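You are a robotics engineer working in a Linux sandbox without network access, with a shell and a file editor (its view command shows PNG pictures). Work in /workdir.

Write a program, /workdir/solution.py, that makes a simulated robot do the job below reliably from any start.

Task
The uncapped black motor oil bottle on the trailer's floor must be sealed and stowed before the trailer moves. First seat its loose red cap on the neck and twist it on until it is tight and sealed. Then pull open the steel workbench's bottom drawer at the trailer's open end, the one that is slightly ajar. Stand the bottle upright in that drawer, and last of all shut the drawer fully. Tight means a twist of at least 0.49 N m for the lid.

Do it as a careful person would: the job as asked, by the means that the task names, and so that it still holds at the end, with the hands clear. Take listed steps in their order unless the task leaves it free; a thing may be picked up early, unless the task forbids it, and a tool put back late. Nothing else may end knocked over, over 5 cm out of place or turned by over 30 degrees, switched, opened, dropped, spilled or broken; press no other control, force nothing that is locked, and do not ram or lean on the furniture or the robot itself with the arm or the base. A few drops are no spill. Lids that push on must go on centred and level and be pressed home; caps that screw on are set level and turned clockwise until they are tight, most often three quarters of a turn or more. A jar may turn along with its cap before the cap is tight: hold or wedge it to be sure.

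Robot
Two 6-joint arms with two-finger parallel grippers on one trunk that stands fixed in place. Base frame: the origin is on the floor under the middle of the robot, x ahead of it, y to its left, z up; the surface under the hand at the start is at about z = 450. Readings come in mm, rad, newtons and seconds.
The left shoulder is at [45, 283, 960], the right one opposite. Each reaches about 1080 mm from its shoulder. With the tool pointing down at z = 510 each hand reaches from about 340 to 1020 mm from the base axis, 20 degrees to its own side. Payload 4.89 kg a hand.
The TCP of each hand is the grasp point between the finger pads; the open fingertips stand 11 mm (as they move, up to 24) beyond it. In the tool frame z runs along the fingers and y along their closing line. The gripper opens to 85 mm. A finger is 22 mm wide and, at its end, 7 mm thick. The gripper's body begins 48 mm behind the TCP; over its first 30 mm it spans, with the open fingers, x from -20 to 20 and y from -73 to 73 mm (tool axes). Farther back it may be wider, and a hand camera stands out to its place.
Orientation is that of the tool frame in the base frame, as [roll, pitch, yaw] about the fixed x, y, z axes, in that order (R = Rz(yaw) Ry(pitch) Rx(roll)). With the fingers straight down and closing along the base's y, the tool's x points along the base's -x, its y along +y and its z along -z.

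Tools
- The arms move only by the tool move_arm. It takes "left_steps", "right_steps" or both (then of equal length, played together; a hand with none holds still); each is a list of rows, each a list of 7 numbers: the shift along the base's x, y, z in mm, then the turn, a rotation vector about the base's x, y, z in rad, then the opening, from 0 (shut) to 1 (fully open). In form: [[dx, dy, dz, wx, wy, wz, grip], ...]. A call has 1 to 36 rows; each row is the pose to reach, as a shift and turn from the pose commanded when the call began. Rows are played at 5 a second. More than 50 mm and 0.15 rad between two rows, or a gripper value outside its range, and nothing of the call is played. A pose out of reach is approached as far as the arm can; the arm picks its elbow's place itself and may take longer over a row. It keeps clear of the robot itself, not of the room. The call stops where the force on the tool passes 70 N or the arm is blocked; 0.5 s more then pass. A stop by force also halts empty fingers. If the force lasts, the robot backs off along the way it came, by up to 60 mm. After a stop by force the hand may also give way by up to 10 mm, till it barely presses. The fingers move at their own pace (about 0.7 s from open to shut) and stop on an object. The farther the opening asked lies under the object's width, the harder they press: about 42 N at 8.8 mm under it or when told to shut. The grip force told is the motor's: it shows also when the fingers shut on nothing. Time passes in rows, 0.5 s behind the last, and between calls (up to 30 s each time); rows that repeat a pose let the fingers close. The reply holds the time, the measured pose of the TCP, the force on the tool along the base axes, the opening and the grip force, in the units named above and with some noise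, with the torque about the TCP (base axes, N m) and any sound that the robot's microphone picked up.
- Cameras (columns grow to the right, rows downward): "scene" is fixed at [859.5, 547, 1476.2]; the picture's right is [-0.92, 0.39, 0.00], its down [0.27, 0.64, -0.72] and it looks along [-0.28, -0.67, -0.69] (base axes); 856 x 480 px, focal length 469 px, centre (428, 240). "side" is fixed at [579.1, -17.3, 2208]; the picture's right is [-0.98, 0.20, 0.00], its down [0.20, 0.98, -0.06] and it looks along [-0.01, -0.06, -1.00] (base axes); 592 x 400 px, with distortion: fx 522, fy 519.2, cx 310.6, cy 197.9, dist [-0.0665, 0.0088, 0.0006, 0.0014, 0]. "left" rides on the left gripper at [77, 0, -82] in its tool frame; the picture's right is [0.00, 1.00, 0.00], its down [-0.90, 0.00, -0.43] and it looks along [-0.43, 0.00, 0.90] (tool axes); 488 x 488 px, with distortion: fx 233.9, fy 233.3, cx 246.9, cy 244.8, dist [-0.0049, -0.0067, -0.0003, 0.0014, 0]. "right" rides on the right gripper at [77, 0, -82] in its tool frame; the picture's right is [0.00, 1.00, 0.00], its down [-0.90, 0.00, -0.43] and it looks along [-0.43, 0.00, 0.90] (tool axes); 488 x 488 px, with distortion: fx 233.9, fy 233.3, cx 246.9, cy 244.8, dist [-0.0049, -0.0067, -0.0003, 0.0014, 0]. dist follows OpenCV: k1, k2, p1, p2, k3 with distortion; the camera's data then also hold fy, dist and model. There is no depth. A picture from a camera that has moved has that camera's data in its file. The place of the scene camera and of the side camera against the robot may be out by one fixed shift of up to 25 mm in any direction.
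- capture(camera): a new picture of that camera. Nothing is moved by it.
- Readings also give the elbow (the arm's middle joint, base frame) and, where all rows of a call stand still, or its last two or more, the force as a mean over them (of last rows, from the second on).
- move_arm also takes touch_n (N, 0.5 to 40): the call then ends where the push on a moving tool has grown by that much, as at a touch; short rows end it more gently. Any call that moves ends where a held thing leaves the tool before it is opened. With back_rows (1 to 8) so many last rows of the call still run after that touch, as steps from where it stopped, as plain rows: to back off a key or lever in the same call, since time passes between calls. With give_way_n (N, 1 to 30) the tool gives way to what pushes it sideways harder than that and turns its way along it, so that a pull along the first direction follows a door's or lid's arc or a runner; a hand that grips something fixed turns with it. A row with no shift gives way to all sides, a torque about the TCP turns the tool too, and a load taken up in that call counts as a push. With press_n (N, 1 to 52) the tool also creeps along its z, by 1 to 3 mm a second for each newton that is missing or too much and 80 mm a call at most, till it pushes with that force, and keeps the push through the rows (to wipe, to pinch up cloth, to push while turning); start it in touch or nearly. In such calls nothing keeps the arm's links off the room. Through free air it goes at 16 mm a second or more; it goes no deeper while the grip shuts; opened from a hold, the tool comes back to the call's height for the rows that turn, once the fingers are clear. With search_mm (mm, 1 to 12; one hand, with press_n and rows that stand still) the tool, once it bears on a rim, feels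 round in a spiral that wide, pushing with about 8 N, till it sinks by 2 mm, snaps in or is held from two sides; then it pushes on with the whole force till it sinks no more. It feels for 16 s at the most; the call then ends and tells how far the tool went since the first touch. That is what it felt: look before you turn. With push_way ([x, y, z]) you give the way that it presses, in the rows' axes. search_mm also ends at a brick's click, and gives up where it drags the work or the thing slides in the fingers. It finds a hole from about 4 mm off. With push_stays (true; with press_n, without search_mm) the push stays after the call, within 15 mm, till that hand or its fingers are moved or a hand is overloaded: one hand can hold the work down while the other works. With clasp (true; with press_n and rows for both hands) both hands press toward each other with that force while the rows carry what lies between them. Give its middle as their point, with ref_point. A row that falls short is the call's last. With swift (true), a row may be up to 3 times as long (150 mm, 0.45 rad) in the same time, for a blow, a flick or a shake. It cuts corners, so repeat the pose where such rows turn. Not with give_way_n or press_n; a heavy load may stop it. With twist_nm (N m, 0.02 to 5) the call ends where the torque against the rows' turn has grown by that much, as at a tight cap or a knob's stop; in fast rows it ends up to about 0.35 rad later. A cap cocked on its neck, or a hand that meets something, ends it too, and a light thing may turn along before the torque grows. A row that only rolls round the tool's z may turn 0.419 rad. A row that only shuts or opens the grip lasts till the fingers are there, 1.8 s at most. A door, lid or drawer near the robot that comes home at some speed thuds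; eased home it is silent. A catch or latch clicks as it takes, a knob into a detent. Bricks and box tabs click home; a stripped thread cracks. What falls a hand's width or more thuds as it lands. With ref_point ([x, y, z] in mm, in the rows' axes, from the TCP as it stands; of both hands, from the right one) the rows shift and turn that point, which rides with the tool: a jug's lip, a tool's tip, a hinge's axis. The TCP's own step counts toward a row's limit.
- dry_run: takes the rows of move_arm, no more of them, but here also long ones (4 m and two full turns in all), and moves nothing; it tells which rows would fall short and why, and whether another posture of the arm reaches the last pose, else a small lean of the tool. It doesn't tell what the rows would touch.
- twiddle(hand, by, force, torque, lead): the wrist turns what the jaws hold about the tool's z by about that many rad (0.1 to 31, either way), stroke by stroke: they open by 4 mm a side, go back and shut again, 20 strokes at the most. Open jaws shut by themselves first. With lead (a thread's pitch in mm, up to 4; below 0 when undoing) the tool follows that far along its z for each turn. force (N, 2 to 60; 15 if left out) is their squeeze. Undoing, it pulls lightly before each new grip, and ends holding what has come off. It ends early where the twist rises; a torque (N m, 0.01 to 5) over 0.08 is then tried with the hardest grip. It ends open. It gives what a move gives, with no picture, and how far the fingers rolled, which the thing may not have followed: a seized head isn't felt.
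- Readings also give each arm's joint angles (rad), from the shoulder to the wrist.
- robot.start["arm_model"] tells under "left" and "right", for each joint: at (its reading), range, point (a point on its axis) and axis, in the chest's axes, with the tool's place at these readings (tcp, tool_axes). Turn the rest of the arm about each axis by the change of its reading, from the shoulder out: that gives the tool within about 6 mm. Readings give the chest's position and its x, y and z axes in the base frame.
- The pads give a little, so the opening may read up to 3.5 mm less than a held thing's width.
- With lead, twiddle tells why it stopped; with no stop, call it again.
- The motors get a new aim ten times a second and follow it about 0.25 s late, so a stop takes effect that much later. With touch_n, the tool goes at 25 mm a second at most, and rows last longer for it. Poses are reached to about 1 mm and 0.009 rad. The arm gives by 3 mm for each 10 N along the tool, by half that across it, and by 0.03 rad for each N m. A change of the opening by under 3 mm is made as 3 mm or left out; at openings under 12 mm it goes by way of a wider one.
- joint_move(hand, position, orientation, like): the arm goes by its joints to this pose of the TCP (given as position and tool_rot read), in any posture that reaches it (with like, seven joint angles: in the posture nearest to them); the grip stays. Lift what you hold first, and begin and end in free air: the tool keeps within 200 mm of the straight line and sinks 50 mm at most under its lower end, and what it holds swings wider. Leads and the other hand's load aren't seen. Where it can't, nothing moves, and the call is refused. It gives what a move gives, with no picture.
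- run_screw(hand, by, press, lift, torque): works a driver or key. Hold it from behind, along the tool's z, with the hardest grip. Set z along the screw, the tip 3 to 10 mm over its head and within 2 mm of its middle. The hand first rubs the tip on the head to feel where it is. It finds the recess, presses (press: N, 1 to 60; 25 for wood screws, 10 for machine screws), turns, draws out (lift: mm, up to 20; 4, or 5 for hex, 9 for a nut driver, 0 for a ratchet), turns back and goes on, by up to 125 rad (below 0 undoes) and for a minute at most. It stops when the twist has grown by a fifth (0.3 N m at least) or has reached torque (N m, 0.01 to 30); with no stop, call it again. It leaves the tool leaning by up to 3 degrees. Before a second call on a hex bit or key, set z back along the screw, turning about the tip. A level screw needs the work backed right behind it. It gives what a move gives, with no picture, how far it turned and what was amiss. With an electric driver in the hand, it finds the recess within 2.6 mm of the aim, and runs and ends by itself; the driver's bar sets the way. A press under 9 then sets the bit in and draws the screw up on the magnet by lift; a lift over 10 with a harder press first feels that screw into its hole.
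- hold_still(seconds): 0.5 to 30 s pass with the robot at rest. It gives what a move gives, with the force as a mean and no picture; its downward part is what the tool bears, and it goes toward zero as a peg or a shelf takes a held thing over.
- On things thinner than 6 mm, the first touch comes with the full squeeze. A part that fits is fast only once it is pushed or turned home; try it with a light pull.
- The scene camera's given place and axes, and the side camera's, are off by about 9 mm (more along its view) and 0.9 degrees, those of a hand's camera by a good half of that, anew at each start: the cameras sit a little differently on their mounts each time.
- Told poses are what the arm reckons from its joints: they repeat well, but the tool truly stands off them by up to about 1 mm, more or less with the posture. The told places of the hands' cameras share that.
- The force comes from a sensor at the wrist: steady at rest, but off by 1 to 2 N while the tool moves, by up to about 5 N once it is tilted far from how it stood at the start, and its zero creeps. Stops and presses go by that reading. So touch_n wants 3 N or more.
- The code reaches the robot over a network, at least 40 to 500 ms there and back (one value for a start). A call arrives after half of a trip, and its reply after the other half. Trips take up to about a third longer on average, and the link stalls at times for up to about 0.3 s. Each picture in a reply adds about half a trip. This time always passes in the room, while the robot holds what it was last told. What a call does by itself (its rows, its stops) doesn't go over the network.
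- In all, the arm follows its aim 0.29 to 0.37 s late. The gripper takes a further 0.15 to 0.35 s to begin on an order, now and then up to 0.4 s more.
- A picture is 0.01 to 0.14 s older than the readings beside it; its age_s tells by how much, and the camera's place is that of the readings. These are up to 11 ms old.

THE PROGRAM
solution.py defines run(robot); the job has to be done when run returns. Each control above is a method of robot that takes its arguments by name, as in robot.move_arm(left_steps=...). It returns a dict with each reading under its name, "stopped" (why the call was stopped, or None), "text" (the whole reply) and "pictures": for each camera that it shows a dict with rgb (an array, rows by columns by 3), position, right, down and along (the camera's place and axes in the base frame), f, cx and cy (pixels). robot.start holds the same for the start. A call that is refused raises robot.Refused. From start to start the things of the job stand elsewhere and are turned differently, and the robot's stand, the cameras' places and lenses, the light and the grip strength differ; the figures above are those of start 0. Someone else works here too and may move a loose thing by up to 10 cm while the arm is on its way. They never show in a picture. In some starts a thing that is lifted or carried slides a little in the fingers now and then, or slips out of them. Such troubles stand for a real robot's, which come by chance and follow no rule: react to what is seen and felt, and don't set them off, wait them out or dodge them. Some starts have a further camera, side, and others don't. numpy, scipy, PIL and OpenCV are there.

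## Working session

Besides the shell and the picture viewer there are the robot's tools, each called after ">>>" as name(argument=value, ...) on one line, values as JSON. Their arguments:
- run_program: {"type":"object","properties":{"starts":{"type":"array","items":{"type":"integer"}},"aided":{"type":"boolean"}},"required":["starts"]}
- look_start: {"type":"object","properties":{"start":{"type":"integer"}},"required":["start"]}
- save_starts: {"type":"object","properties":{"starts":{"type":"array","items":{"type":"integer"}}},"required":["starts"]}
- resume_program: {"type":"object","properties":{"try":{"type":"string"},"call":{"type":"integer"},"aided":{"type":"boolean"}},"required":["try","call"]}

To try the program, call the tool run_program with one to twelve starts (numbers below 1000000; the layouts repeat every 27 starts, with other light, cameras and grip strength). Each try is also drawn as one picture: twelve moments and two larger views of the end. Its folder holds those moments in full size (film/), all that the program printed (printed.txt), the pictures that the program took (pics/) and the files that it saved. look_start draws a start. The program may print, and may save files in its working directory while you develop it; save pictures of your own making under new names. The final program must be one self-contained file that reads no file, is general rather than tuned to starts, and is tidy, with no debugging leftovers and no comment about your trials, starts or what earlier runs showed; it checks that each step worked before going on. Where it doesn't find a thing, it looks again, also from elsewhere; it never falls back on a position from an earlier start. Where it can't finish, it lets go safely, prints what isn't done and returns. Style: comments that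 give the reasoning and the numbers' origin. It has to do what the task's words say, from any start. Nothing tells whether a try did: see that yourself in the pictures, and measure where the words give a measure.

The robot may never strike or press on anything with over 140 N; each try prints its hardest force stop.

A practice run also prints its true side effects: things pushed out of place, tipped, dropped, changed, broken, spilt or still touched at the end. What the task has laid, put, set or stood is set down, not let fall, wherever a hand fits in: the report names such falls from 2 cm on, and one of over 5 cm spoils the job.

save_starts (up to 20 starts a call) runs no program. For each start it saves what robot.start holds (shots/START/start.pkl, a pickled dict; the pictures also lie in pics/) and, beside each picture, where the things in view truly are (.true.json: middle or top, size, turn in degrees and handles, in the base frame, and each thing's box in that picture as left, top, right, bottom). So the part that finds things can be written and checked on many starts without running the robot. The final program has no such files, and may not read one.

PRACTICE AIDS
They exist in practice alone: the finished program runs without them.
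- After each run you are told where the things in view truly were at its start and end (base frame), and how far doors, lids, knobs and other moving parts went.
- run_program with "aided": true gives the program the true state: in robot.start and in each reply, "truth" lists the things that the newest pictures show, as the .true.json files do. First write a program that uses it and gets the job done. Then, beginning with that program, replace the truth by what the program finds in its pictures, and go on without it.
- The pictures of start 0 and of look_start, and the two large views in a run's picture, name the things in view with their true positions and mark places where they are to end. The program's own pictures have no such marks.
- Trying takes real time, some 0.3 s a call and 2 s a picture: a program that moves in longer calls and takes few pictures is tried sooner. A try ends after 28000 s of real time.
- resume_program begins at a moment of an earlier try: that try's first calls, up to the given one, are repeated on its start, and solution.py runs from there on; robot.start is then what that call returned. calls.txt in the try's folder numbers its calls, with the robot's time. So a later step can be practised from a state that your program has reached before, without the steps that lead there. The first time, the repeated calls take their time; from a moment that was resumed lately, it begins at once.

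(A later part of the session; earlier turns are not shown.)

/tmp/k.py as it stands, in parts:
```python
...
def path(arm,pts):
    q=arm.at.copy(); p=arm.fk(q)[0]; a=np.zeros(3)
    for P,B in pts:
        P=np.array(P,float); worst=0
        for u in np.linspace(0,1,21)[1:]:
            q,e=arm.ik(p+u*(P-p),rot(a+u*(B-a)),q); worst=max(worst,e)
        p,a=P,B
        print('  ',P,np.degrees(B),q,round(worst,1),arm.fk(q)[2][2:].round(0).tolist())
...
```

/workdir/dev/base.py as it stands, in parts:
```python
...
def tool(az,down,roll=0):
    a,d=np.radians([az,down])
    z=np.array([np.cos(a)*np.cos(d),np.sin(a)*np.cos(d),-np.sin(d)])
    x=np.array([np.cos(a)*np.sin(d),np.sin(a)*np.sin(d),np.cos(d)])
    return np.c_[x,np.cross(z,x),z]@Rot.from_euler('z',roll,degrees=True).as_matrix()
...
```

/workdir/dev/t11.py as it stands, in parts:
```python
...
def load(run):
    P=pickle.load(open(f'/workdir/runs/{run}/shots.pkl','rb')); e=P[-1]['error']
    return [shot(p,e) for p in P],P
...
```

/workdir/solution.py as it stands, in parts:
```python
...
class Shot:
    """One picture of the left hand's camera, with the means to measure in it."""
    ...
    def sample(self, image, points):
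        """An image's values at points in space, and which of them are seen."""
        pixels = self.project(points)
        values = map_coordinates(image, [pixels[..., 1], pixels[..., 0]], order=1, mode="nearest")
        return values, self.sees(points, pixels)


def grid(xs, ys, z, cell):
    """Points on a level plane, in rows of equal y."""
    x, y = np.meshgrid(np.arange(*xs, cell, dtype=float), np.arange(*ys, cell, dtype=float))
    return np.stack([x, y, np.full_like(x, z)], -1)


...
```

View /tmp/m.png

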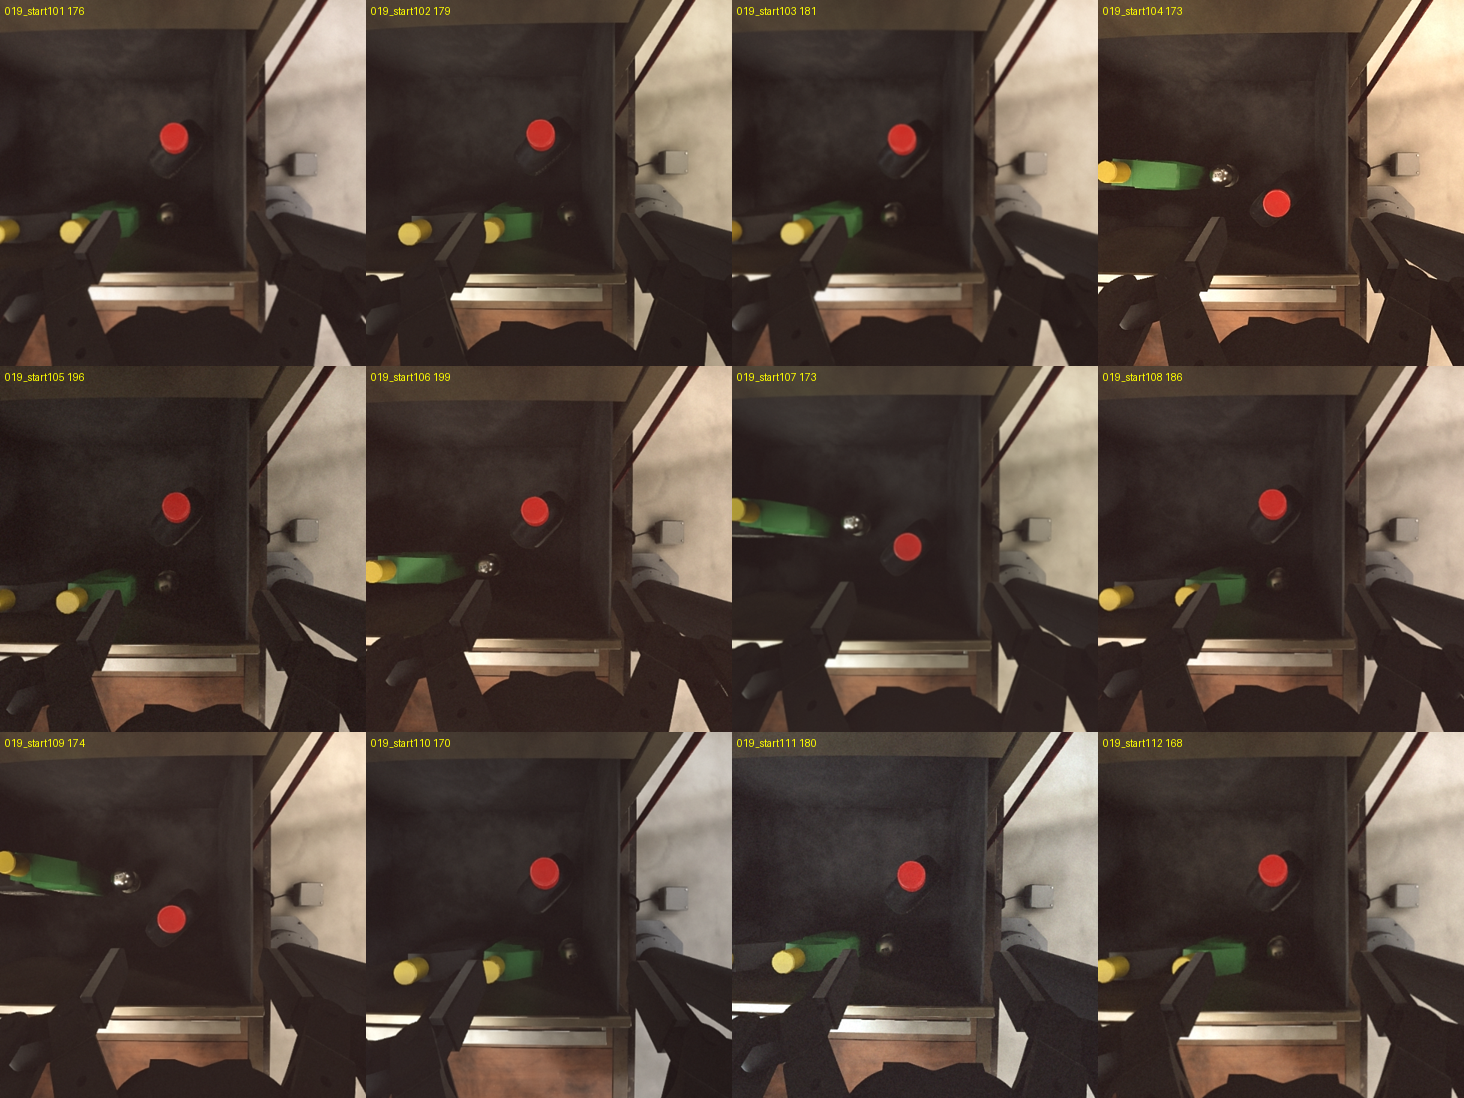

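>>> run_program(starts=[113,114,115,116,117,118,119,120,121,122,123,124])

```text
start 113: the program ran to its end; ended at 319 s after 184 calls; force stops 0; side effects: none; picture: runs/020_start113/film.png
truly, at the start (base frame, mm): motor oil bottle middle [516.0, 45.0, 561.0], turned 61.0 degrees; steel workbench near bottom drawer middle [713.0, -532.0, 696.0], slid to 40.0 (shut 0.0, open 320.0); tie-down strap middle [375.0, -479.0, 975.0]
truly, at the end (base frame, mm): steel workbench near bottom drawer middle [713.0, -572.0, 696.0], slid to 0.0 (shut 0.0, open 320.0); tie-down strap middle [375.0, -479.0, 975.0]
truly, parts that move: steel workbench near bottom drawer slides from 0 (shut) to 320 (open) mm: 40 at the start, 0 to 319.8 on the way, 0 at the end; steel workbench near fourth drawer slides from 0 (shut) to 320 (open) mm: 0 at the start, 0 to 0 on the way, 0 at the end; steel workbench near third drawer slides from 0 (shut) to 320 (open) mm: 0 at the start, 0 to 0 on the way, 0 at the end; steel workbench near second drawer slides from 0 (shut) to 320 (open) mm: 0 at the start, 0 to 0 on the way, 0 at the end; steel workbench near top drawer slides from 0 (shut) to 320 (open) mm: 0 at the start, 0 to 0 on the way, 0 at the end
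The cap is tight: 0.73 N m.
The drawer is open: 319 mm.
The bottle stands in the drawer.
The drawer is shut: flush within 0.8 mm.
The job is done.

start 114: the program ran to its end; ended at 346 s after 194 calls; force stops 0; side effects: none; picture: runs/020_start114/film.png
truly, at the start (base frame, mm): motor oil bottle middle [518.0, 69.0, 561.0], turned -52.0 degrees; steel workbench near bottom drawer middle [713.0, -532.0, 696.0], slid to 40.0 (shut 0.0, open 320.0); steel workbench near bottom drawer inside top [713.0, -595.0, 610.0], turned -180.0 degrees; tie-down strap middle [375.0, -479.0, 975.0]
truly, at the end (base frame, mm): steel workbench near bottom drawer middle [713.0, -572.0, 696.0], slid to 0.0 (shut 0.0, open 320.0); tie-down strap middle [375.0, -479.0, 975.0]
truly, parts that move: steel workbench near bottom drawer slides from 0 (shut) to 320 (open) mm: 40 at the start, -0 to 319.8 on the way, 0 at the end; steel workbench near third drawer slides from 0 (shut) to 320 (open) mm: 0 at the start, 0 to 0 on the way, 0 at the end; steel workbench near fourth drawer slides from 0 (shut) to 320 (open) mm: 0 at the start, 0 to 0 on the way, 0 at the end; steel workbench near second drawer slides from 0 (shut) to 320 (open) mm: 0 at the start, 0 to 0 on the way, 0 at the end; steel workbench near top drawer slides from 0 (shut) to 320 (open) mm: 0 at the start, 0 to 0 on the way, 0 at the end
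The cap is tight: 0.71 N m.
The drawer is open: 319 mm.
The bottle stands in the drawer.
The drawer is shut: flush within 1.3 mm.
The job is done.

start 115: the program ran to its end; ended at 465 s after 239 calls; force stops 0; side effects: none; picture: runs/020_start115/film.png
truly, at the start (base frame, mm): motor oil bottle middle [579.0, 128.0, 561.0], turned 113.0 degrees; steel workbench near bottom drawer middle [713.0, -532.0, 696.0], slid to 40.0 (shut 0.0, open 320.0); steel workbench near bottom drawer inside top [713.0, -595.0, 610.0], turned -180.0 degrees; tie-down strap middle [375.0, -479.0, 975.0]
truly, at the end (base frame, mm): motor oil bottle middle [561.0, -547.0, 721.0], turned -138.0 degrees; steel workbench near bottom drawer middle [713.0, -572.0, 696.0], slid to 0.0 (shut 0.0, open 320.0); tie-down strap middle [375.0, -479.0, 975.0]
truly, parts that move: steel workbench near bottom drawer slides from 0 (shut) to 320 (open) mm: 40 at the start, 0 to 319.8 on the way, 0 at the end; steel workbench near fourth drawer slides from 0 (shut) to 320 (open) mm: 0 at the start, 0 to 0 on the way, 0 at the end; steel workbench near third drawer slides from 0 (shut) to 320 (open) mm: 0 at the start, 0 to 0 on the way, 0 at the end; steel workbench near second drawer slides from 0 (shut) to 320 (open) mm: 0 at the start, 0 to 0 on the way, 0 at the end; steel workbench near top drawer slides from 0 (shut) to 320 (open) mm: 0 at the start, 0 to 0 on the way, 0 at the end
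Trouble: the cap does not lie properly in the fingers.
The cap is tight: 0.71 N m.
The drawer is open: 320 mm.
The bottle stands in the drawer.
The drawer is shut: flush within 0.9 mm.
The job is done.

start 116: the program ran to its end; ended at 331 s after 177 calls; force stops 0; side effects: none; picture: runs/020_start116/film.png
truly, at the start (base frame, mm): motor oil bottle middle [508.0, 22.0, 561.0], turned 96.0 degrees; steel workbench near bottom drawer middle [713.0, -532.0, 696.0], slid to 40.0 (shut 0.0, open 320.0); tie-down strap middle [375.0, -479.0, 975.0]
truly, at the end (base frame, mm): steel workbench near bottom drawer middle [713.0, -572.0, 696.0], slid to 0.0 (shut 0.0, open 320.0); tie-down strap middle [375.0, -479.0, 975.0]
truly, parts that move: steel workbench near bottom drawer slides from 0 (shut) to 320 (open) mm: 40 at the start, 0 to 319.8 on the way, 0 at the end; steel workbench near fourth drawer slides from 0 (shut) to 320 (open) mm: 0 at the start, 0 to 0 on the way, 0 at the end; steel workbench near third drawer slides from 0 (shut) to 320 (open) mm: 0 at the start, 0 to 0 on the way, 0 at the end; steel workbench near second drawer slides from 0 (shut) to 320 (open) mm: 0 at the start, 0 to 0 on the way, 0 at the end; steel workbench near top drawer slides from 0 (shut) to 320 (open) mm: 0 at the start, 0 to 0 on the way, 0 at the end
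The cap is tight: 0.72 N m.
The drawer is open: 320 mm.
The bottle stands in the drawer.
The drawer is shut: flush within 1.0 mm.
The job is done.

start 117: the program ran to its end; ended at 360 s after 183 calls; force stops 0; side effects: none; picture: runs/020_start117/film.png
truly, at the start (base frame, mm): motor oil bottle middle [748.0, 128.0, 561.0], turned -167.0 degrees; steel workbench near bottom drawer middle [713.0, -532.0, 696.0], slid to 40.0 (shut 0.0, open 320.0); steel workbench near bottom drawer inside top [713.0, -595.0, 610.0], turned -180.0 degrees; tie-down strap middle [375.0, -479.0, 975.0]
truly, at the end (base frame, mm): motor oil bottle middle [554.0, -624.0, 721.0], turned -136.0 degrees; steel workbench near bottom drawer middle [713.0, -572.0, 696.0], slid to 0.0 (shut 0.0, open 320.0); tie-down strap middle [375.0, -479.0, 975.0]
truly, parts that move: steel workbench near bottom drawer slides from 0 (shut) to 320 (open) mm: 40 at the start, -0 to 319.8 on the way, 0 at the end; steel workbench near fourth drawer slides from 0 (shut) to 320 (open) mm: 0 at the start, 0 to 0 on the way, 0 at the end; steel workbench near third drawer slides from 0 (shut) to 320 (open) mm: 0 at the start, 0 to 0 on the way, 0 at the end; steel workbench near second drawer slides from 0 (shut) to 320 (open) mm: 0 at the start, 0 to 0 on the way, 0 at the end; steel workbench near top drawer slides from 0 (shut) to 320 (open) mm: 0 at the start, 0 to 0 on the way, 0 at the end
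The cap is tight: 0.74 N m.
The drawer is open: 320 mm.
The bottle stands in the drawer.
The drawer is shut: flush within 0.6 mm.
The job is done.

start 118: the program ran to its end; ended at 329 s after 181 calls; force stops 0; side effects: none; picture: runs/020_start118/film.png
truly, at the start (base frame, mm): motor oil bottle middle [601.0, -36.0, 561.0], turned 66.0 degrees; steel workbench near bottom drawer middle [713.0, -532.0, 696.0], slid to 40.0 (shut 0.0, open 320.0); steel workbench near bottom drawer inside top [713.0, -595.0, 610.0], turned -180.0 degrees; tie-down strap middle [375.0, -479.0, 975.0]
truly, at the end (base frame, mm): steel workbench near bottom drawer middle [713.0, -572.0, 696.0], slid to 0.0 (shut 0.0, open 320.0); tie-down strap middle [375.0, -479.0, 975.0]
truly, parts that move: steel workbench near bottom drawer slides from 0 (shut) to 320 (open) mm: 40 at the start, 0 to 319.8 on the way, 0 at the end; steel workbench near fourth drawer slides from 0 (shut) to 320 (open) mm: 0 at the start, 0 to 0 on the way, 0 at the end; steel workbench near third drawer slides from 0 (shut) to 320 (open) mm: 0 at the start, 0 to 0 on the way, 0 at the end; steel workbench near second drawer slides from 0 (shut) to 320 (open) mm: 0 at the start, 0 to 0 on the way, 0 at the end; steel workbench near top drawer slides from 0 (shut) to 320 (open) mm: 0 at the start, 0 to 0 on the way, 0 at the end
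The cap is tight: 0.74 N m.
The drawer is open: 320 mm.
The bottle stands in the drawer.
The drawer is shut: flush within 0.1 mm.
The job is done.

start 119: the program ran to its end; ended at 316 s after 176 calls; force stops 0; side effects: none; picture: runs/020_start119/film.png
truly, at the start (base frame, mm): motor oil bottle middle [701.0, 167.0, 561.0], turned -91.0 degrees; steel workbench near bottom drawer middle [713.0, -532.0, 696.0], slid to 40.0 (shut 0.0, open 320.0); steel workbench near bottom drawer inside top [713.0, -595.0, 610.0], turned -180.0 degrees; tie-down strap middle [375.0, -479.0, 975.0]
truly, at the end (base frame, mm): motor oil bottle middle [554.0, -623.0, 721.0], turned -134.0 degrees; steel workbench near bottom drawer middle [713.0, -572.0, 696.0], slid to 0.0 (shut 0.0, open 320.0); tie-down strap middle [375.0, -479.0, 975.0]
truly, parts that move: steel workbench near bottom drawer slides from 0 (shut) to 320 (open) mm: 40 at the start, 0 to 319.8 on the way, 0 at the end; steel workbench near fourth drawer slides from 0 (shut) to 320 (open) mm: 0 at the start, 0 to 0 on the way, 0 at the end; steel workbench near third drawer slides from 0 (shut) to 320 (open) mm: 0 at the start, 0 to 0 on the way, 0 at the end; steel workbench near second drawer slides from 0 (shut) to 320 (open) mm: 0 at the start, 0 to 0 on the way, 0 at the end; steel workbench near top drawer slides from 0 (shut) to 320 (open) mm: 0 at the start, 0 to 0 on the way, 0 at the end
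The cap is tight: 0.77 N m.
The drawer is open: 319 mm.
The bottle stands in the drawer.
The drawer is shut: flush within 0.8 mm.
The job is done.

start 120: the program ran to its end; ended at 323 s after 175 calls; force stops 0; side effects: none; picture: runs/020_start120/film.png
truly, at the start (base frame, mm): motor oil bottle middle [517.0, 12.0, 561.0], turned 156.0 degrees; steel workbench near bottom drawer middle [713.0, -532.0, 696.0], slid to 40.0 (shut 0.0, open 320.0); tie-down strap middle [375.0, -479.0, 975.0]; hitch ball middle [557.0, -446.0, 664.0], turned -160.0 degrees; power cord middle [296.0, -574.0, 716.0]
truly, at the end (base frame, mm): steel workbench near bottom drawer middle [713.0, -572.0, 696.0], slid to 0.0 (shut 0.0, open 320.0); tie-down strap middle [375.0, -479.0, 975.0]
truly, parts that move: steel workbench near bottom drawer slides from 0 (shut) to 320 (open) mm: 40 at the start, 0 to 319.8 on the way, 0 at the end; steel workbench near fourth drawer slides from 0 (shut) to 320 (open) mm: 0 at the start, 0 to 0 on the way, 0 at the end; steel workbench near third drawer slides from 0 (shut) to 320 (open) mm: 0 at the start, 0 to 0 on the way, 0 at the end; steel workbench near second drawer slides from 0 (shut) to 320 (open) mm: 0 at the start, 0 to 0 on the way, 0 at the end; steel workbench near top drawer slides from 0 (shut) to 320 (open) mm: 0 at the start, 0 to 0 on the way, 0 at the end
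The cap is tight: 0.70 N m.
The drawer is open: 319 mm.
The bottle stands in the drawer.
The drawer is shut: flush within 1.5 mm.
The job is done.

start 121: the program ran to its end; ended at 392 s after 184 calls; force stops 0; side effects: none; picture: runs/020_start121/film.png
truly, at the start (base frame, mm): motor oil bottle middle [698.0, 57.0, 561.0], turned -50.0 degrees; steel workbench near bottom drawer middle [713.0, -532.0, 696.0], slid to 40.0 (shut 0.0, open 320.0); steel workbench near bottom drawer inside top [713.0, -595.0, 610.0], turned -180.0 degrees; tie-down strap middle [375.0, -479.0, 975.0]
truly, at the end (base frame, mm): steel workbench near bottom drawer middle [713.0, -572.0, 696.0], slid to 0.0 (shut 0.0, open 320.0); tie-down strap middle [375.0, -479.0, 975.0]
truly, parts that move: steel workbench near bottom drawer slides from 0 (shut) to 320 (open) mm: 40 at the start, -0 to 319.8 on the way, 0 at the end; steel workbench near fourth drawer slides from 0 (shut) to 320 (open) mm: 0 at the start, 0 to 0 on the way, 0 at the end; steel workbench near third drawer slides from 0 (shut) to 320 (open) mm: 0 at the start, 0 to 0 on the way, 0 at the end; steel workbench near second drawer slides from 0 (shut) to 320 (open) mm: 0 at the start, 0 to 0 on the way, 0 at the end; steel workbench near top drawer slides from 0 (shut) to 320 (open) mm: 0 at the start, 0 to 0 on the way, 0 at the end
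The cap is tight: 0.69 N m.
The drawer is open: 319 mm.
The bottle stands in the drawer.
The drawer is shut: flush within 1.0 mm.
The job is done.

start 122: the program ran to its end; ended at 311 s after 177 calls; force stops 0; side effects: none; picture: runs/020_start122/film.png
truly, at the start (base frame, mm): motor oil bottle middle [536.0, 83.0, 561.0], turned 135.0 degrees; steel workbench near bottom drawer middle [713.0, -532.0, 696.0], slid to 40.0 (shut 0.0, open 320.0); steel workbench near bottom drawer inside top [713.0, -595.0, 610.0], turned -180.0 degrees; tie-down strap middle [375.0, -479.0, 975.0]
truly, at the end (base frame, mm): motor oil bottle middle [555.0, -623.0, 721.0], turned -135.0 degrees; steel workbench near bottom drawer middle [713.0, -572.0, 696.0], slid to 0.0 (shut 0.0, open 320.0); tie-down strap middle [375.0, -479.0, 975.0]
truly, parts that move: steel workbench near bottom drawer slides from 0 (shut) to 320 (open) mm: 40 at the start, 0 to 319.8 on the way, 0 at the end; steel workbench near fourth drawer slides from 0 (shut) to 320 (open) mm: 0 at the start, 0 to 0 on the way, 0 at the end; steel workbench near third drawer slides from 0 (shut) to 320 (open) mm: 0 at the start, 0 to 0 on the way, 0 at the end; steel workbench near second drawer slides from 0 (shut) to 320 (open) mm: 0 at the start, 0 to 0 on the way, 0 at the end; steel workbench near top drawer slides from 0 (shut) to 320 (open) mm: 0 at the start, 0 to 0 on the way, 0 at the end
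The cap is tight: 0.70 N m.
The drawer is open: 321 mm.
The bottle stands in the drawer.
The drawer is shut: flush within 0.3 mm.
The job is done.

start 123: the program ran to its end; ended at 327 s after 183 calls; force stops 0; side effects: none; picture: runs/020_start123/film.png
truly, at the start (base frame, mm): motor oil bottle middle [455.0, 82.0, 561.0], turned 64.0 degrees; steel workbench near bottom drawer middle [713.0, -532.0, 696.0], slid to 40.0 (shut 0.0, open 320.0); steel workbench near bottom drawer inside top [713.0, -595.0, 610.0], turned -180.0 degrees; tie-down strap middle [375.0, -479.0, 975.0]
truly, at the end (base frame, mm): steel workbench near bottom drawer middle [713.0, -572.0, 696.0], slid to 0.0 (shut 0.0, open 320.0); tie-down strap middle [375.0, -479.0, 975.0]
truly, parts that move: steel workbench near bottom drawer slides from 0 (shut) to 320 (open) mm: 40 at the start, 0 to 319.8 on the way, 0 at the end; steel workbench near fourth drawer slides from 0 (shut) to 320 (open) mm: 0 at the start, 0 to 0 on the way, 0 at the end; steel workbench near third drawer slides from 0 (shut) to 320 (open) mm: 0 at the start, 0 to 0 on the way, 0 at the end; steel workbench near second drawer slides from 0 (shut) to 320 (open) mm: 0 at the start, 0 to 0 on the way, 0 at the end
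The cap is tight: 0.69 N m.
The drawer is open: 320 mm.
The bottle stands in the drawer.
The drawer is shut: flush within 0.2 mm.
The job is done.

start 124: the program ran to its end; ended at 520 s after 276 calls; force stops 0; side effects: oil bottle tipped; oil bottle was dropped, not set down; picture: runs/020_start124/film.png
truly, at the start (base frame, mm): motor oil bottle middle [643.0, 290.0, 561.0], turned -120.0 degrees; steel workbench near bottom drawer middle [713.0, -532.0, 696.0], slid to 40.0 (shut 0.0, open 320.0); tie-down strap middle [375.0, -479.0, 975.0]; bottle jack box middle [478.0, 628.0, 1105.0], turned -84.0 degrees
truly, at the end (base frame, mm): motor oil bottle middle [726.0, 48.0, 479.0], turned -126.0 degrees; steel workbench near bottom drawer middle [713.0, -252.0, 696.0], slid to 319.8 (shut 0.0, open 320.0); steel workbench near bottom drawer inside top [713.0, -315.0, 610.0], turned -180.0 degrees; tie-down strap middle [375.0, -479.0, 975.0]; hitch ball middle [679.0, -220.0, 664.0], turned -160.0 degrees; oil bottle middle [787.0, -219.0, 716.0], turned 176.0 degrees
truly, parts that move: steel workbench near bottom drawer slides from 0 (shut) to 320 (open) mm: 40 at the start, 40 to 319.8 on the way, 319.8 at the end; steel workbench near fourth drawer slides from 0 (shut) to 320 (open) mm: 0 at the start, 0 to 0 on the way, 0 at the end; steel workbench near third drawer slides from 0 (shut) to 320 (open) mm: 0 at the start, 0 to 0 on the way, 0 at the end; steel workbench near second drawer slides from 0 (shut) to 320 (open) mm: 0 at the start, 0 to 0 on the way, 0 at the end; generator starter handle slides from 0 (shut) to 280 (open) mm: -0 at the start, -0 to -0 on the way, -0 at the end
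The cap is tight: 0.75 N m.
The drawer is open: 320 mm.
Trouble: the left hand was stopped in row 6 (left hand): the held thing left the tool; the commanded pose is now the measured one.
Trouble: the bottle is nowhere to be seen.
Trouble: a thing is no longer where it was seen.
Trouble: the bottle is nowhere to be seen.
Trouble: the bottle is nowhere to be seen.
Not done: stand the bottle in the drawer, shut the drawer.
```

View /workdir/runs/020_start124/film.png

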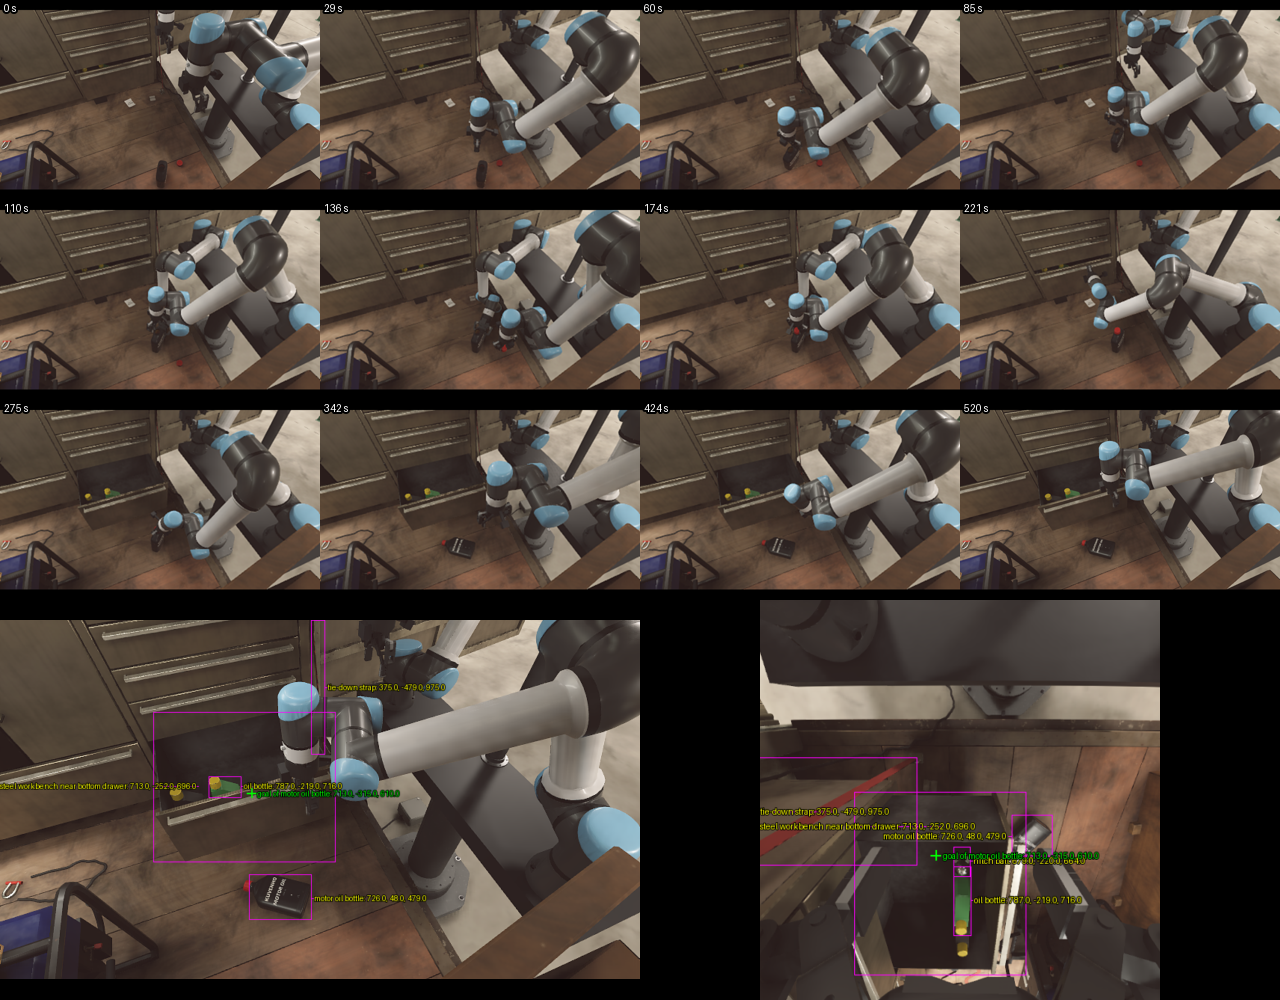

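```bash
cd /workdir && awk 'NR>=135 && NR<=215' runs/020_start124/calls.txt | tr '\n' ';'; echo; python - <<'EOF'
import glob,json
for j in sorted(glob.glob('/workdir/runs/020_start124/pics/*_left.json'))[22:]:
    m=json.load(open(j)); print(j[-13:-10],[round(x) for x in m['position']],[round(x,2) for x in m['along']])
EOF
```

```text
135 260.8 s move_arm;136 263.0 s move_arm;137 263.2 s capture;138 264.5 s move_arm;139 266.4 s move_arm;140 267.6 s hold_still;141 270.7 s move_arm;142 272.8 s move_arm;143 274.8 s move_arm;144 276.0 s hold_still;145 277.8 s move_arm;146 280.1 s move_arm;147 282.0 s move_arm;148 283.1 s move_arm;149 285.0 s move_arm;150 287.4 s move_arm;151 287.6 s capture;152 289.4 s move_arm;153 289.6 s capture;154 291.4 s move_arm;155 291.6 s capture;156 294.3 s move_arm;157 296.4 s move_arm;158 296.6 s capture;159 298.2 s move_arm;160 302.5 s move_arm;161 302.8 s capture;162 306.6 s move_arm;163 306.8 s capture;164 311.2 s move_arm;165 311.6 s capture;166 316.0 s move_arm;167 316.2 s capture;168 318.8 s move_arm;169 319.1 s capture;170 324.5 s move_arm;171 324.8 s capture;172 328.2 s move_arm;173 328.4 s capture;174 332.2 s move_arm;175 332.4 s capture;176 336.2 s move_arm;177 336.5 s capture;178 338.2 s move_arm;179 339.5 s move_arm;180 340.6 s move_arm;181 342.1 s move_arm;182 346.4 s move_arm;183 349.1 s move_arm;184 349.3 s capture;185 351.1 s move_arm;186 351.3 s capture;187 353.1 s move_arm;188 353.4 s capture;189 356.1 s move_arm;190 358.2 s move_arm;191 358.5 s capture;192 360.1 s move_arm;193 364.4 s move_arm;194 364.6 s capture;195 368.4 s move_arm;196 368.6 s capture;197 373.0 s move_arm;198 373.3 s capture;199 377.7 s move_arm;200 377.9 s capture;201 380.6 s move_arm;202 380.8 s capture;203 382.7 s move_arm;204 387.0 s move_arm;205 391.8 s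 move_arm;206 392.1 s capture;207 393.7 s move_arm;208 395.8 s move_arm;209 396.8 s move_arm;210 398.3 s move_arm;211 400.4 s move_arm;212 400.6 s capture;213 402.4 s move_arm;214 402.6 s capture;215 404.4 s move_arm;
136 [601, -115, 1148] [0.0, -0.73, -0.69]
138 [601, -117, 1068] [-0.01, -0.73, -0.69]
141 [600, -117, 988] [0.0, -0.73, -0.69]
143 [600, -116, 909] [0.0, -0.72, -0.69]
160 [608, -153, 1077] [0.0, 0.01, -1.0]
162 [689, -242, 1078] [-0.0, 0.01, -1.0]
164 [539, -243, 1077] [0.0, 0.01, -1.0]
168 [602, 44, 854] [-0.0, 0.01, -1.0]
183 [608, -154, 1077] [0.0, 0.01, -1.0]
186 [688, -243, 1078] [-0.0, 0.01, -1.0]
188 [539, -243, 1078] [0.0, 0.01, -1.0]
191 [602, 44, 855] [-0.01, 0.0, -1.0]
194 [543, 99, 1031] [0.44, -0.0, -0.9]
197 [571, 70, 944] [-0.05, 0.26, -0.97]
199 [453, 120, 939] [-0.07, 0.0, -1.0]
201 [612, 140, 944] [-0.05, -0.26, -0.96]
203 [665, 86, 959] [-0.15, -0.09, -0.98]
206 [672, 200, 1032] [0.43, -0.0, -0.9]
208 [700, -128, 1012] [-0.0, 0.43, -0.9]
210 [428, 0, 1029] [0.18, -0.0, -0.98]
212 [560, 297, 982] [0.0, -0.43, -0.9]
220 [607, -153, 1077] [0.01, 0.01, -1.0]
222 [689, -242, 1078] [-0.0, 0.01, -1.0]
224 [539, -243, 1077] [-0.0, 0.01, -1.0]
227 [602, 44, 854] [0.0, 0.01, -1.0]
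231 [544, 100, 1031] [0.43, 0.0, -0.9]
233 [571, 69, 944] [-0.05, 0.26, -0.96]
235 [454, 120, 939] [-0.07, -0.0, -1.0]
237 [611, 140, 944] [-0.04, -0.26, -0.96]
240 [667, 86, 958] [-0.16, -0.09, -0.98]
244 [724, -2, 854] [0.0, 0.01, -1.0]
250 [609, -152, 1077] [-0.0, 0.01, -1.0]
253 [689, -242, 1077] [-0.0, 0.01, -1.0]
255 [538, -243, 1077] [0.0, 0.01, -1.0]
258 [602, 43, 854] [-0.01, 0.02, -1.0]
261 [544, 100, 1032] [0.42, -0.0, -0.91]
263 [571, 69, 944] [-0.05, 0.26, -0.96]
266 [454, 119, 939] [-0.08, 0.0, -1.0]
268 [611, 140, 945] [-0.05, -0.26, -0.96]
270 [667, 86, 959] [-0.16, -0.09, -0.98]
272 [673, 199, 1032] [0.43, 0.01, -0.9]
274 [700, -128, 1011] [-0.0, 0.43, -0.9]
276 [427, 0, 1029] [0.18, -0.0, -0.98]
279 [561, 297, 981] [-0.0, -0.43, -0.9]
286 [609, -152, 1078] [-0.0, 0.0, -1.0]
288 [688, -243, 1077] [0.0, 0.01, -1.0]
290 [538, -242, 1078] [0.0, 0.0, -1.0]
293 [602, 44, 854] [-0.0, 0.01, -1.0]
297 [542, 100, 1032] [0.43, 0.0, -0.9]
299 [571, 69, 944] [-0.04, 0.26, -0.96]
301 [455, 119, 939] [-0.08, 0.01, -1.0]
303 [611, 140, 944] [-0.05, -0.26, -0.96]
305 [666, 87, 959] [-0.16, -0.09, -0.98]
308 [674, 200, 1031] [0.43, -0.0, -0.9]
310 [700, -127, 1011] [-0.01, 0.43, -0.9]
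312 [427, 0, 1029] [0.18, -0.0, -0.98]
314 [560, 297, 982] [0.0, -0.43, -0.9]
```

```bash
cd /workdir && python - <<'EOF'
import glob,json
from PIL import Image, ImageDraw
js=sorted(glob.glob('/workdir/runs/020_start115/pics/*_left.json'))
sel=[]
for j in js[:42]:
    m=json.load(open(j)); 
    if m['position'][2]<830: sel.append(j); print(j[-13:-10],[round(x) for x in m['position']],[round(x,2) for x in m['along']])
sel=[j for j in sel if int(j[-13:-10])>60][:12]
M=Image.new('RGB',(366*4,366*3))
for i,j in enumerate(sel):
    im=Image.open(j.replace('.json','.png')).convert('RGB').resize((366,366)); ImageDraw.Draw(im).text((5,5),j[-13:-10],fill=(255,255,0)); M.paste(im,(366*(i%4),366*(i//4)))
M.save('/tmp/m.png')
EOF
awk 'NR>=55 && NR<=100' runs/020_start115/calls.txt | tr '\n' ';'
```

```text
017 [548, 197, 810] [0.17, -0.39, -0.9]
031 [536, 21, 810] [0.3, 0.3, -0.9]
033 [533, 19, 810] [0.31, 0.3, -0.9]
039 [534, 20, 810] [0.3, 0.3, -0.9]
042 [534, 20, 810] [0.3, 0.3, -0.9]
048 [627, 7, 809] [-0.22, 0.38, -0.9]
052 [550, 140, 810] [0.21, -0.37, -0.9]
054 [499, 325, 809] [-0.0, -0.43, -0.9]
058 [500, 326, 602] [0.0, -0.43, -0.9]
062 [500, 173, 602] [0.0, 0.43, -0.9]
068 [499, 172, 561] [0.0, 0.43, -0.9]
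072 [627, 7, 810] [-0.22, 0.37, -0.9]
106 [534, 19, 809] [0.31, 0.3, -0.9]
108 [534, 20, 810] [0.31, 0.3, -0.9]
113 [534, 20, 810] [0.3, 0.31, -0.9]
116 [534, 21, 810] [0.31, 0.3, -0.9]
121 [627, 7, 810] [-0.21, 0.37, -0.9]
124 [550, 141, 809] [0.21, -0.37, -0.9]
127 [496, 319, 810] [0.0, -0.43, -0.9]
130 [498, 320, 602] [-0.0, -0.43, -0.9]
133 [497, 166, 602] [0.01, 0.43, -0.9]
142 [497, 167, 561] [0.0, 0.43, -0.9]
146 [626, 6, 811] [-0.21, 0.37, -0.9]
151 [626, 6, 768] [-0.21, 0.38, -0.9]
55 103.2 s move_arm;56 105.1 s move_arm;57 105.2 s capture;58 110.2 s move_arm;59 115.9 s move_arm;60 119.2 s move_arm;61 121.3 s move_arm;62 123.0 s move_arm;63 124.8 s move_arm;64 126.3 s move_arm;65 129.4 s move_arm;66 131.5 s move_arm;67 133.5 s move_arm;68 135.6 s move_arm;69 138.5 s move_arm;70 140.6 s move_arm;71 142.0 s move_arm;72 145.3 s move_arm;73 145.5 s capture;74 149.2 s move_arm;75 149.4 s capture;76 153.8 s move_arm;77 153.9 s capture;78 158.3 s move_arm;79 158.5 s capture;80 161.1 s move_arm;81 161.2 s capture;82 166.7 s move_arm;83 169.6 s move_arm;84 169.7 s capture;85 171.1 s move_arm;86 171.2 s capture;87 173.4 s move_arm;88 176.4 s move_arm;89 177.4 s move_arm;90 177.6 s capture;91 179.8 s move_arm;92 180.9 s move_arm;93 181.1 s capture;94 185.5 s move_arm;95 187.6 s move_arm;96 190.4 s move_arm;97 190.6 s capture;98 195.0 s move_arm;99 197.1 s move_arm;100 197.2 s capture;
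```

View /tmp/m.png

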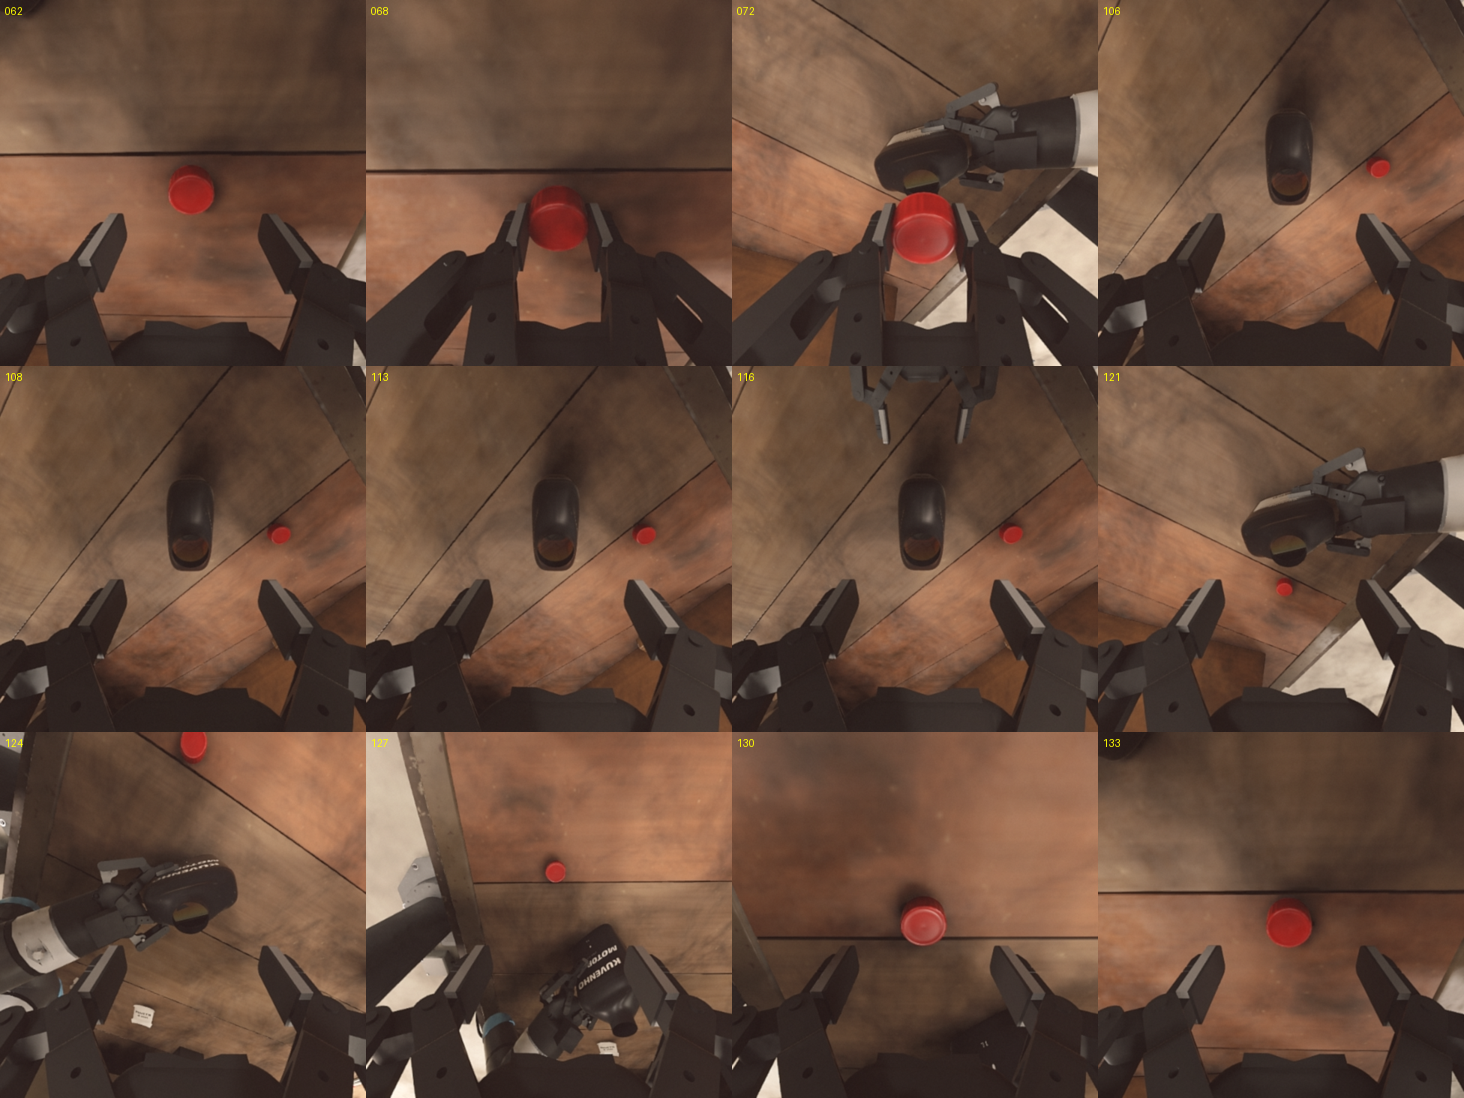

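```bash
cd /workdir && cat /tmp/k.py; cat dev/kin.py; cat dev/t6.py; cp solution.py dev/solution_v1.py; mkdir -p dev/v1 && cp dev/p?_*.py dev/v1/
```

```text
import sys; sys.path.insert(0,'/workdir/dev')
from kin import *
np.set_printoptions(precision=2,suppress=True,linewidth=200)
A,d=load(0)
def att(yaw,lean=0,toward=0):
    t=np.radians(toward); return np.radians([lean*np.sin(t),-lean*np.cos(t),yaw])
def rot(a): return (Rot.from_rotvec([a[0],a[1],0])*Rot.from_rotvec([0,0,a[2]])).as_matrix()@np.diag([-1.,1,-1])
def path(arm,pts):
    q=arm.at.copy(); p=arm.fk(q)[0]; a=np.zeros(3)
    for P,B in pts:
        P=np.array(P,float); worst=0
        for u in np.linspace(0,1,21)[1:]:
            q,e=arm.ik(p+u*(P-p),rot(a+u*(B-a)),q); worst=max(worst,e)
        p,a=P,B
        print('  ',P,np.degrees(B),q,round(worst,1),arm.fk(q)[2][2:].round(0).tolist())
if __name__=='__main__':
  L=A['left']
  for yaw,tw in ((130,-50),(110,-70),(-50,-50),(-30,-30)):
    for tgt in ((555,-290),(680,-290),(555,-210),(800,-260)):
        B=att(yaw,25,tw); print(yaw,tw,tgt)
        path(L,[((580,60,672),B),((*tgt,1110),B),((*tgt,832),B)])
  for P in ((335,-195,1115),(280,-230,1100),(250,-300,1100),(280,-230,900),(200,-450,1100),(100,-560,1100)):
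    path(A['right'],[(P,att(0))])
  for s in ((580,60),(540,20),(700,20),(720,160),(560,160),(520,220)):
    g=np.array([s[0]-21,s[1]-21,545]); print(s)
    path(A['right'],[((400,-150,900),att(0)),(g+[-71,-71,200],att(45,30,45)),(g-[57,57,0],att(45,62,45)),(g,att(45,62,45))])
import numpy as np, pickle
from scipy.spatial.transform import Rotation as Rot
class Arm:
    def __init__(s,model,chest=(0,0,960)):
        keep=[0,1,3,4,5,6]
        s.at=np.array(model['at'])[keep]; s.range=np.array(model['range'])[keep]
        s.pt=np.array(model['point'])[keep]+chest; s.ax=np.array(model['axis'])[keep]
        s.ax/=np.linalg.norm(s.ax,axis=1)[:,None]
        s.tcp=np.array(model['tcp'])+chest; s.R=np.array(model['tool_axes']).T
    def fk(s,q):
        R=np.eye(3); t=np.zeros(3); P=[];A=[]
        for p,a,d in zip(s.pt,s.ax,q-s.at):
            P.append(R@p+t); A.append(R@a)
            r=Rot.from_rotvec(a*d).as_matrix()
            t=t+R@(p-r@p); R=R@r
        return R@s.tcp+t,R@s.R,np.array(P),np.array(A)
    def ik(s,p,R,q,n=40):
        q=q.copy()
        for i in range(n):
            t,r,P,A=s.fk(q)
            e=np.r_[p-t,300*Rot.from_matrix(R@r.T).as_rotvec()]
            if np.linalg.norm(e)<0.2: break
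            J=np.r_[np.cross(A,t-P).T,300*A.T]
            d=J.T@np.linalg.solve(J@J.T+25*np.eye(6),e)
            q+=d*min(1,0.3/np.abs(d).max())
        return q,np.linalg.norm(e)
def tool(az,down,roll=0):
    """z along azimuth az (deg), dipping by down; camera (tool +x) on upper/back side when roll=0"""
    a,d=np.radians([az,down])
    z=np.array([np.cos(a)*np.cos(d),np.sin(a)*np.cos(d),-np.sin(d)])
    x=np.array([np.cos(a)*np.sin(d),np.sin(a)*np.sin(d),np.cos(d)])
    R=np.c_[x,np.cross(z,x),z]
    return R@Rot.from_euler('z',roll,degrees=True).as_matrix()
def load(s=0):
    d=pickle.load(open(f'/workdir/shots/{s}/start.pkl','rb'))
    return {h:Arm(d['arm_model'][h]) for h in('left','right')},d
def track(arm,q,p,R,n=12):
    p0,R0,_,_=arm.fk(q); w=Rot.from_matrix(R@R0.T).as_rotvec()
    for u in np.linspace(0,1,n+1)[1:]:
        q,e=arm.ik(p0+u*(p-p0),Rot.from_rotvec(w*u).as_matrix()@R0,q)
    return q,e
if __name__=='__main__':
    np.set_printoptions(precision=2,suppress=True,linewidth=200)
    A,d=load(0)
    for h in A:
        print(h,A[h].range.T)
    a=A['right']
    for x in (560,713):
      for y in (-364,-84):
        for az,dn,roll in ((-90,45,0),(-90,45,180),(-90,20,0),(-90,20,180),(-90,5,0),(-90,5,180)):
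            q,e=track(a,a.at,np.array([x,y,835.]),tool(az,dn,roll),30)
            print(x,y,az,dn,roll,q,round(e,1),a.fk(q)[2][2:].round(0).tolist())
    a=A['left']
    for x in (520,600,713,800):
        for y in (-200,-300):
            q,e=track(a,a.at,np.array([x,y,830.]),tool(180,90),30)
            print(x,y,q,round(e,1),a.fk(q)[2][2:].round(0).tolist())
import pickle,time,numpy as np,types,sys
exec(open('p1_base.py').read()+open('p2_vision.py').read())
np.set_printoptions(precision=2,suppress=True,linewidth=200)
def shot(p,err=np.zeros(6)):
    h=types.SimpleNamespace(place=p['left_pose'][0],axes=p['left_pose'][1],opening=p['left_opening']); return Shot(p,h,err)
C=pickle.load(open('cal007.pkl','rb'))
if __name__=='__main__':
  for s in C:
    P=pickle.load(open(f'../runs/007_start{s}/mypics.pkl','rb'))
    b=[t for p in P for t in p['truth'] if t['name']=='motor oil bottle'][0]; b=np.array([*b['centre'][:2],450,np.radians(b['yaw'])])
    print(s,C[s][:3],np.degrees(C[s][3:6]))
    for sub in ([0,1,2,3,4,5,6],[0,1,3,4,6],[0,1,3,6],[1,2,3,6]):
        t=time.time(); e=mounting_error([shot(P[i]) for i in sub]); print('   ',sub,e[:3],np.degrees(e[3:]),round(time.time()-t,1))
    e=mounting_error([shot(P[i]) for i in [0,1,3,4,6]])
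    for i in range(10):
        S=shot(P[i],e); t=time.time(); q=spot_bottle([S]); t1=time.time(); c=spot_cap([S])
        print('   ',i,None if q is None else np.r_[(q-b)[:2],(np.degrees(q[3]-b[3])+90)%180-90],None if c is None else c[:2],round(t1-t,2),round(time.time()-t1,2))
```

```bash
cd /workdir && cat > /tmp/plan.py <<'EOF'
import sys,json,glob,numpy as np,cv2
sys.path.insert(0,'/workdir')
from PIL import Image
import solution as S
def load(j,opening=85.,error=np.zeros(6)):
    m=json.load(open(j)); m['rgb']=np.array(Image.open(j.replace('.json','.png')).convert('RGB'))
    ax=np.c_[m['right'],m['down'],m['along']]
    camt=np.c_[[0,1,0],[-0.9,0,-0.43],[-0.43,0,0.9]]; u,_,v=np.linalg.svd(ax@np.linalg.inv(camt)); tool=u@v
    class H: pass
    h=H(); h.axes=tool; h.place=np.array(m['position'])-tool@[77,0,-82]; h.opening=opening
    return S.Shot(m,h,error)
if __name__=='__main__':
    out=[]
    for n in ('194','206','210'):
        s=load(f'/workdir/runs/020_start124/pics/{n}_left.json')
        P=S.grid((200,1200),(-500,700),450,2)
        im=np.stack([s.sample(s.rgb[...,k],P)[0] for k in range(3)],-1)*s.sample(s.bright,P)[1][...,None]
        im=np.clip(im*1.5,0,255).astype(np.uint8)[::-1].copy()
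        for x in range(200,1200,100): cv2.line(im,((x-200)//2,0),((x-200)//2,8),(255,255,0)); cv2.putText(im,str(x),((x-200)//2,20),0,0.35,(255,255,0))
        for y in range(-400,700,100): cv2.line(im,(0,(700-y)//2),(8,(700-y)//2),(255,255,0)); cv2.putText(im,str(y),(10,(700-y)//2+4),0,0.35,(255,255,0))
        out.append(im)
    Image.fromarray(np.hstack(out)).save('/tmp/m.png')
EOF
python /tmp/plan.py
```

```text
(no output)
```

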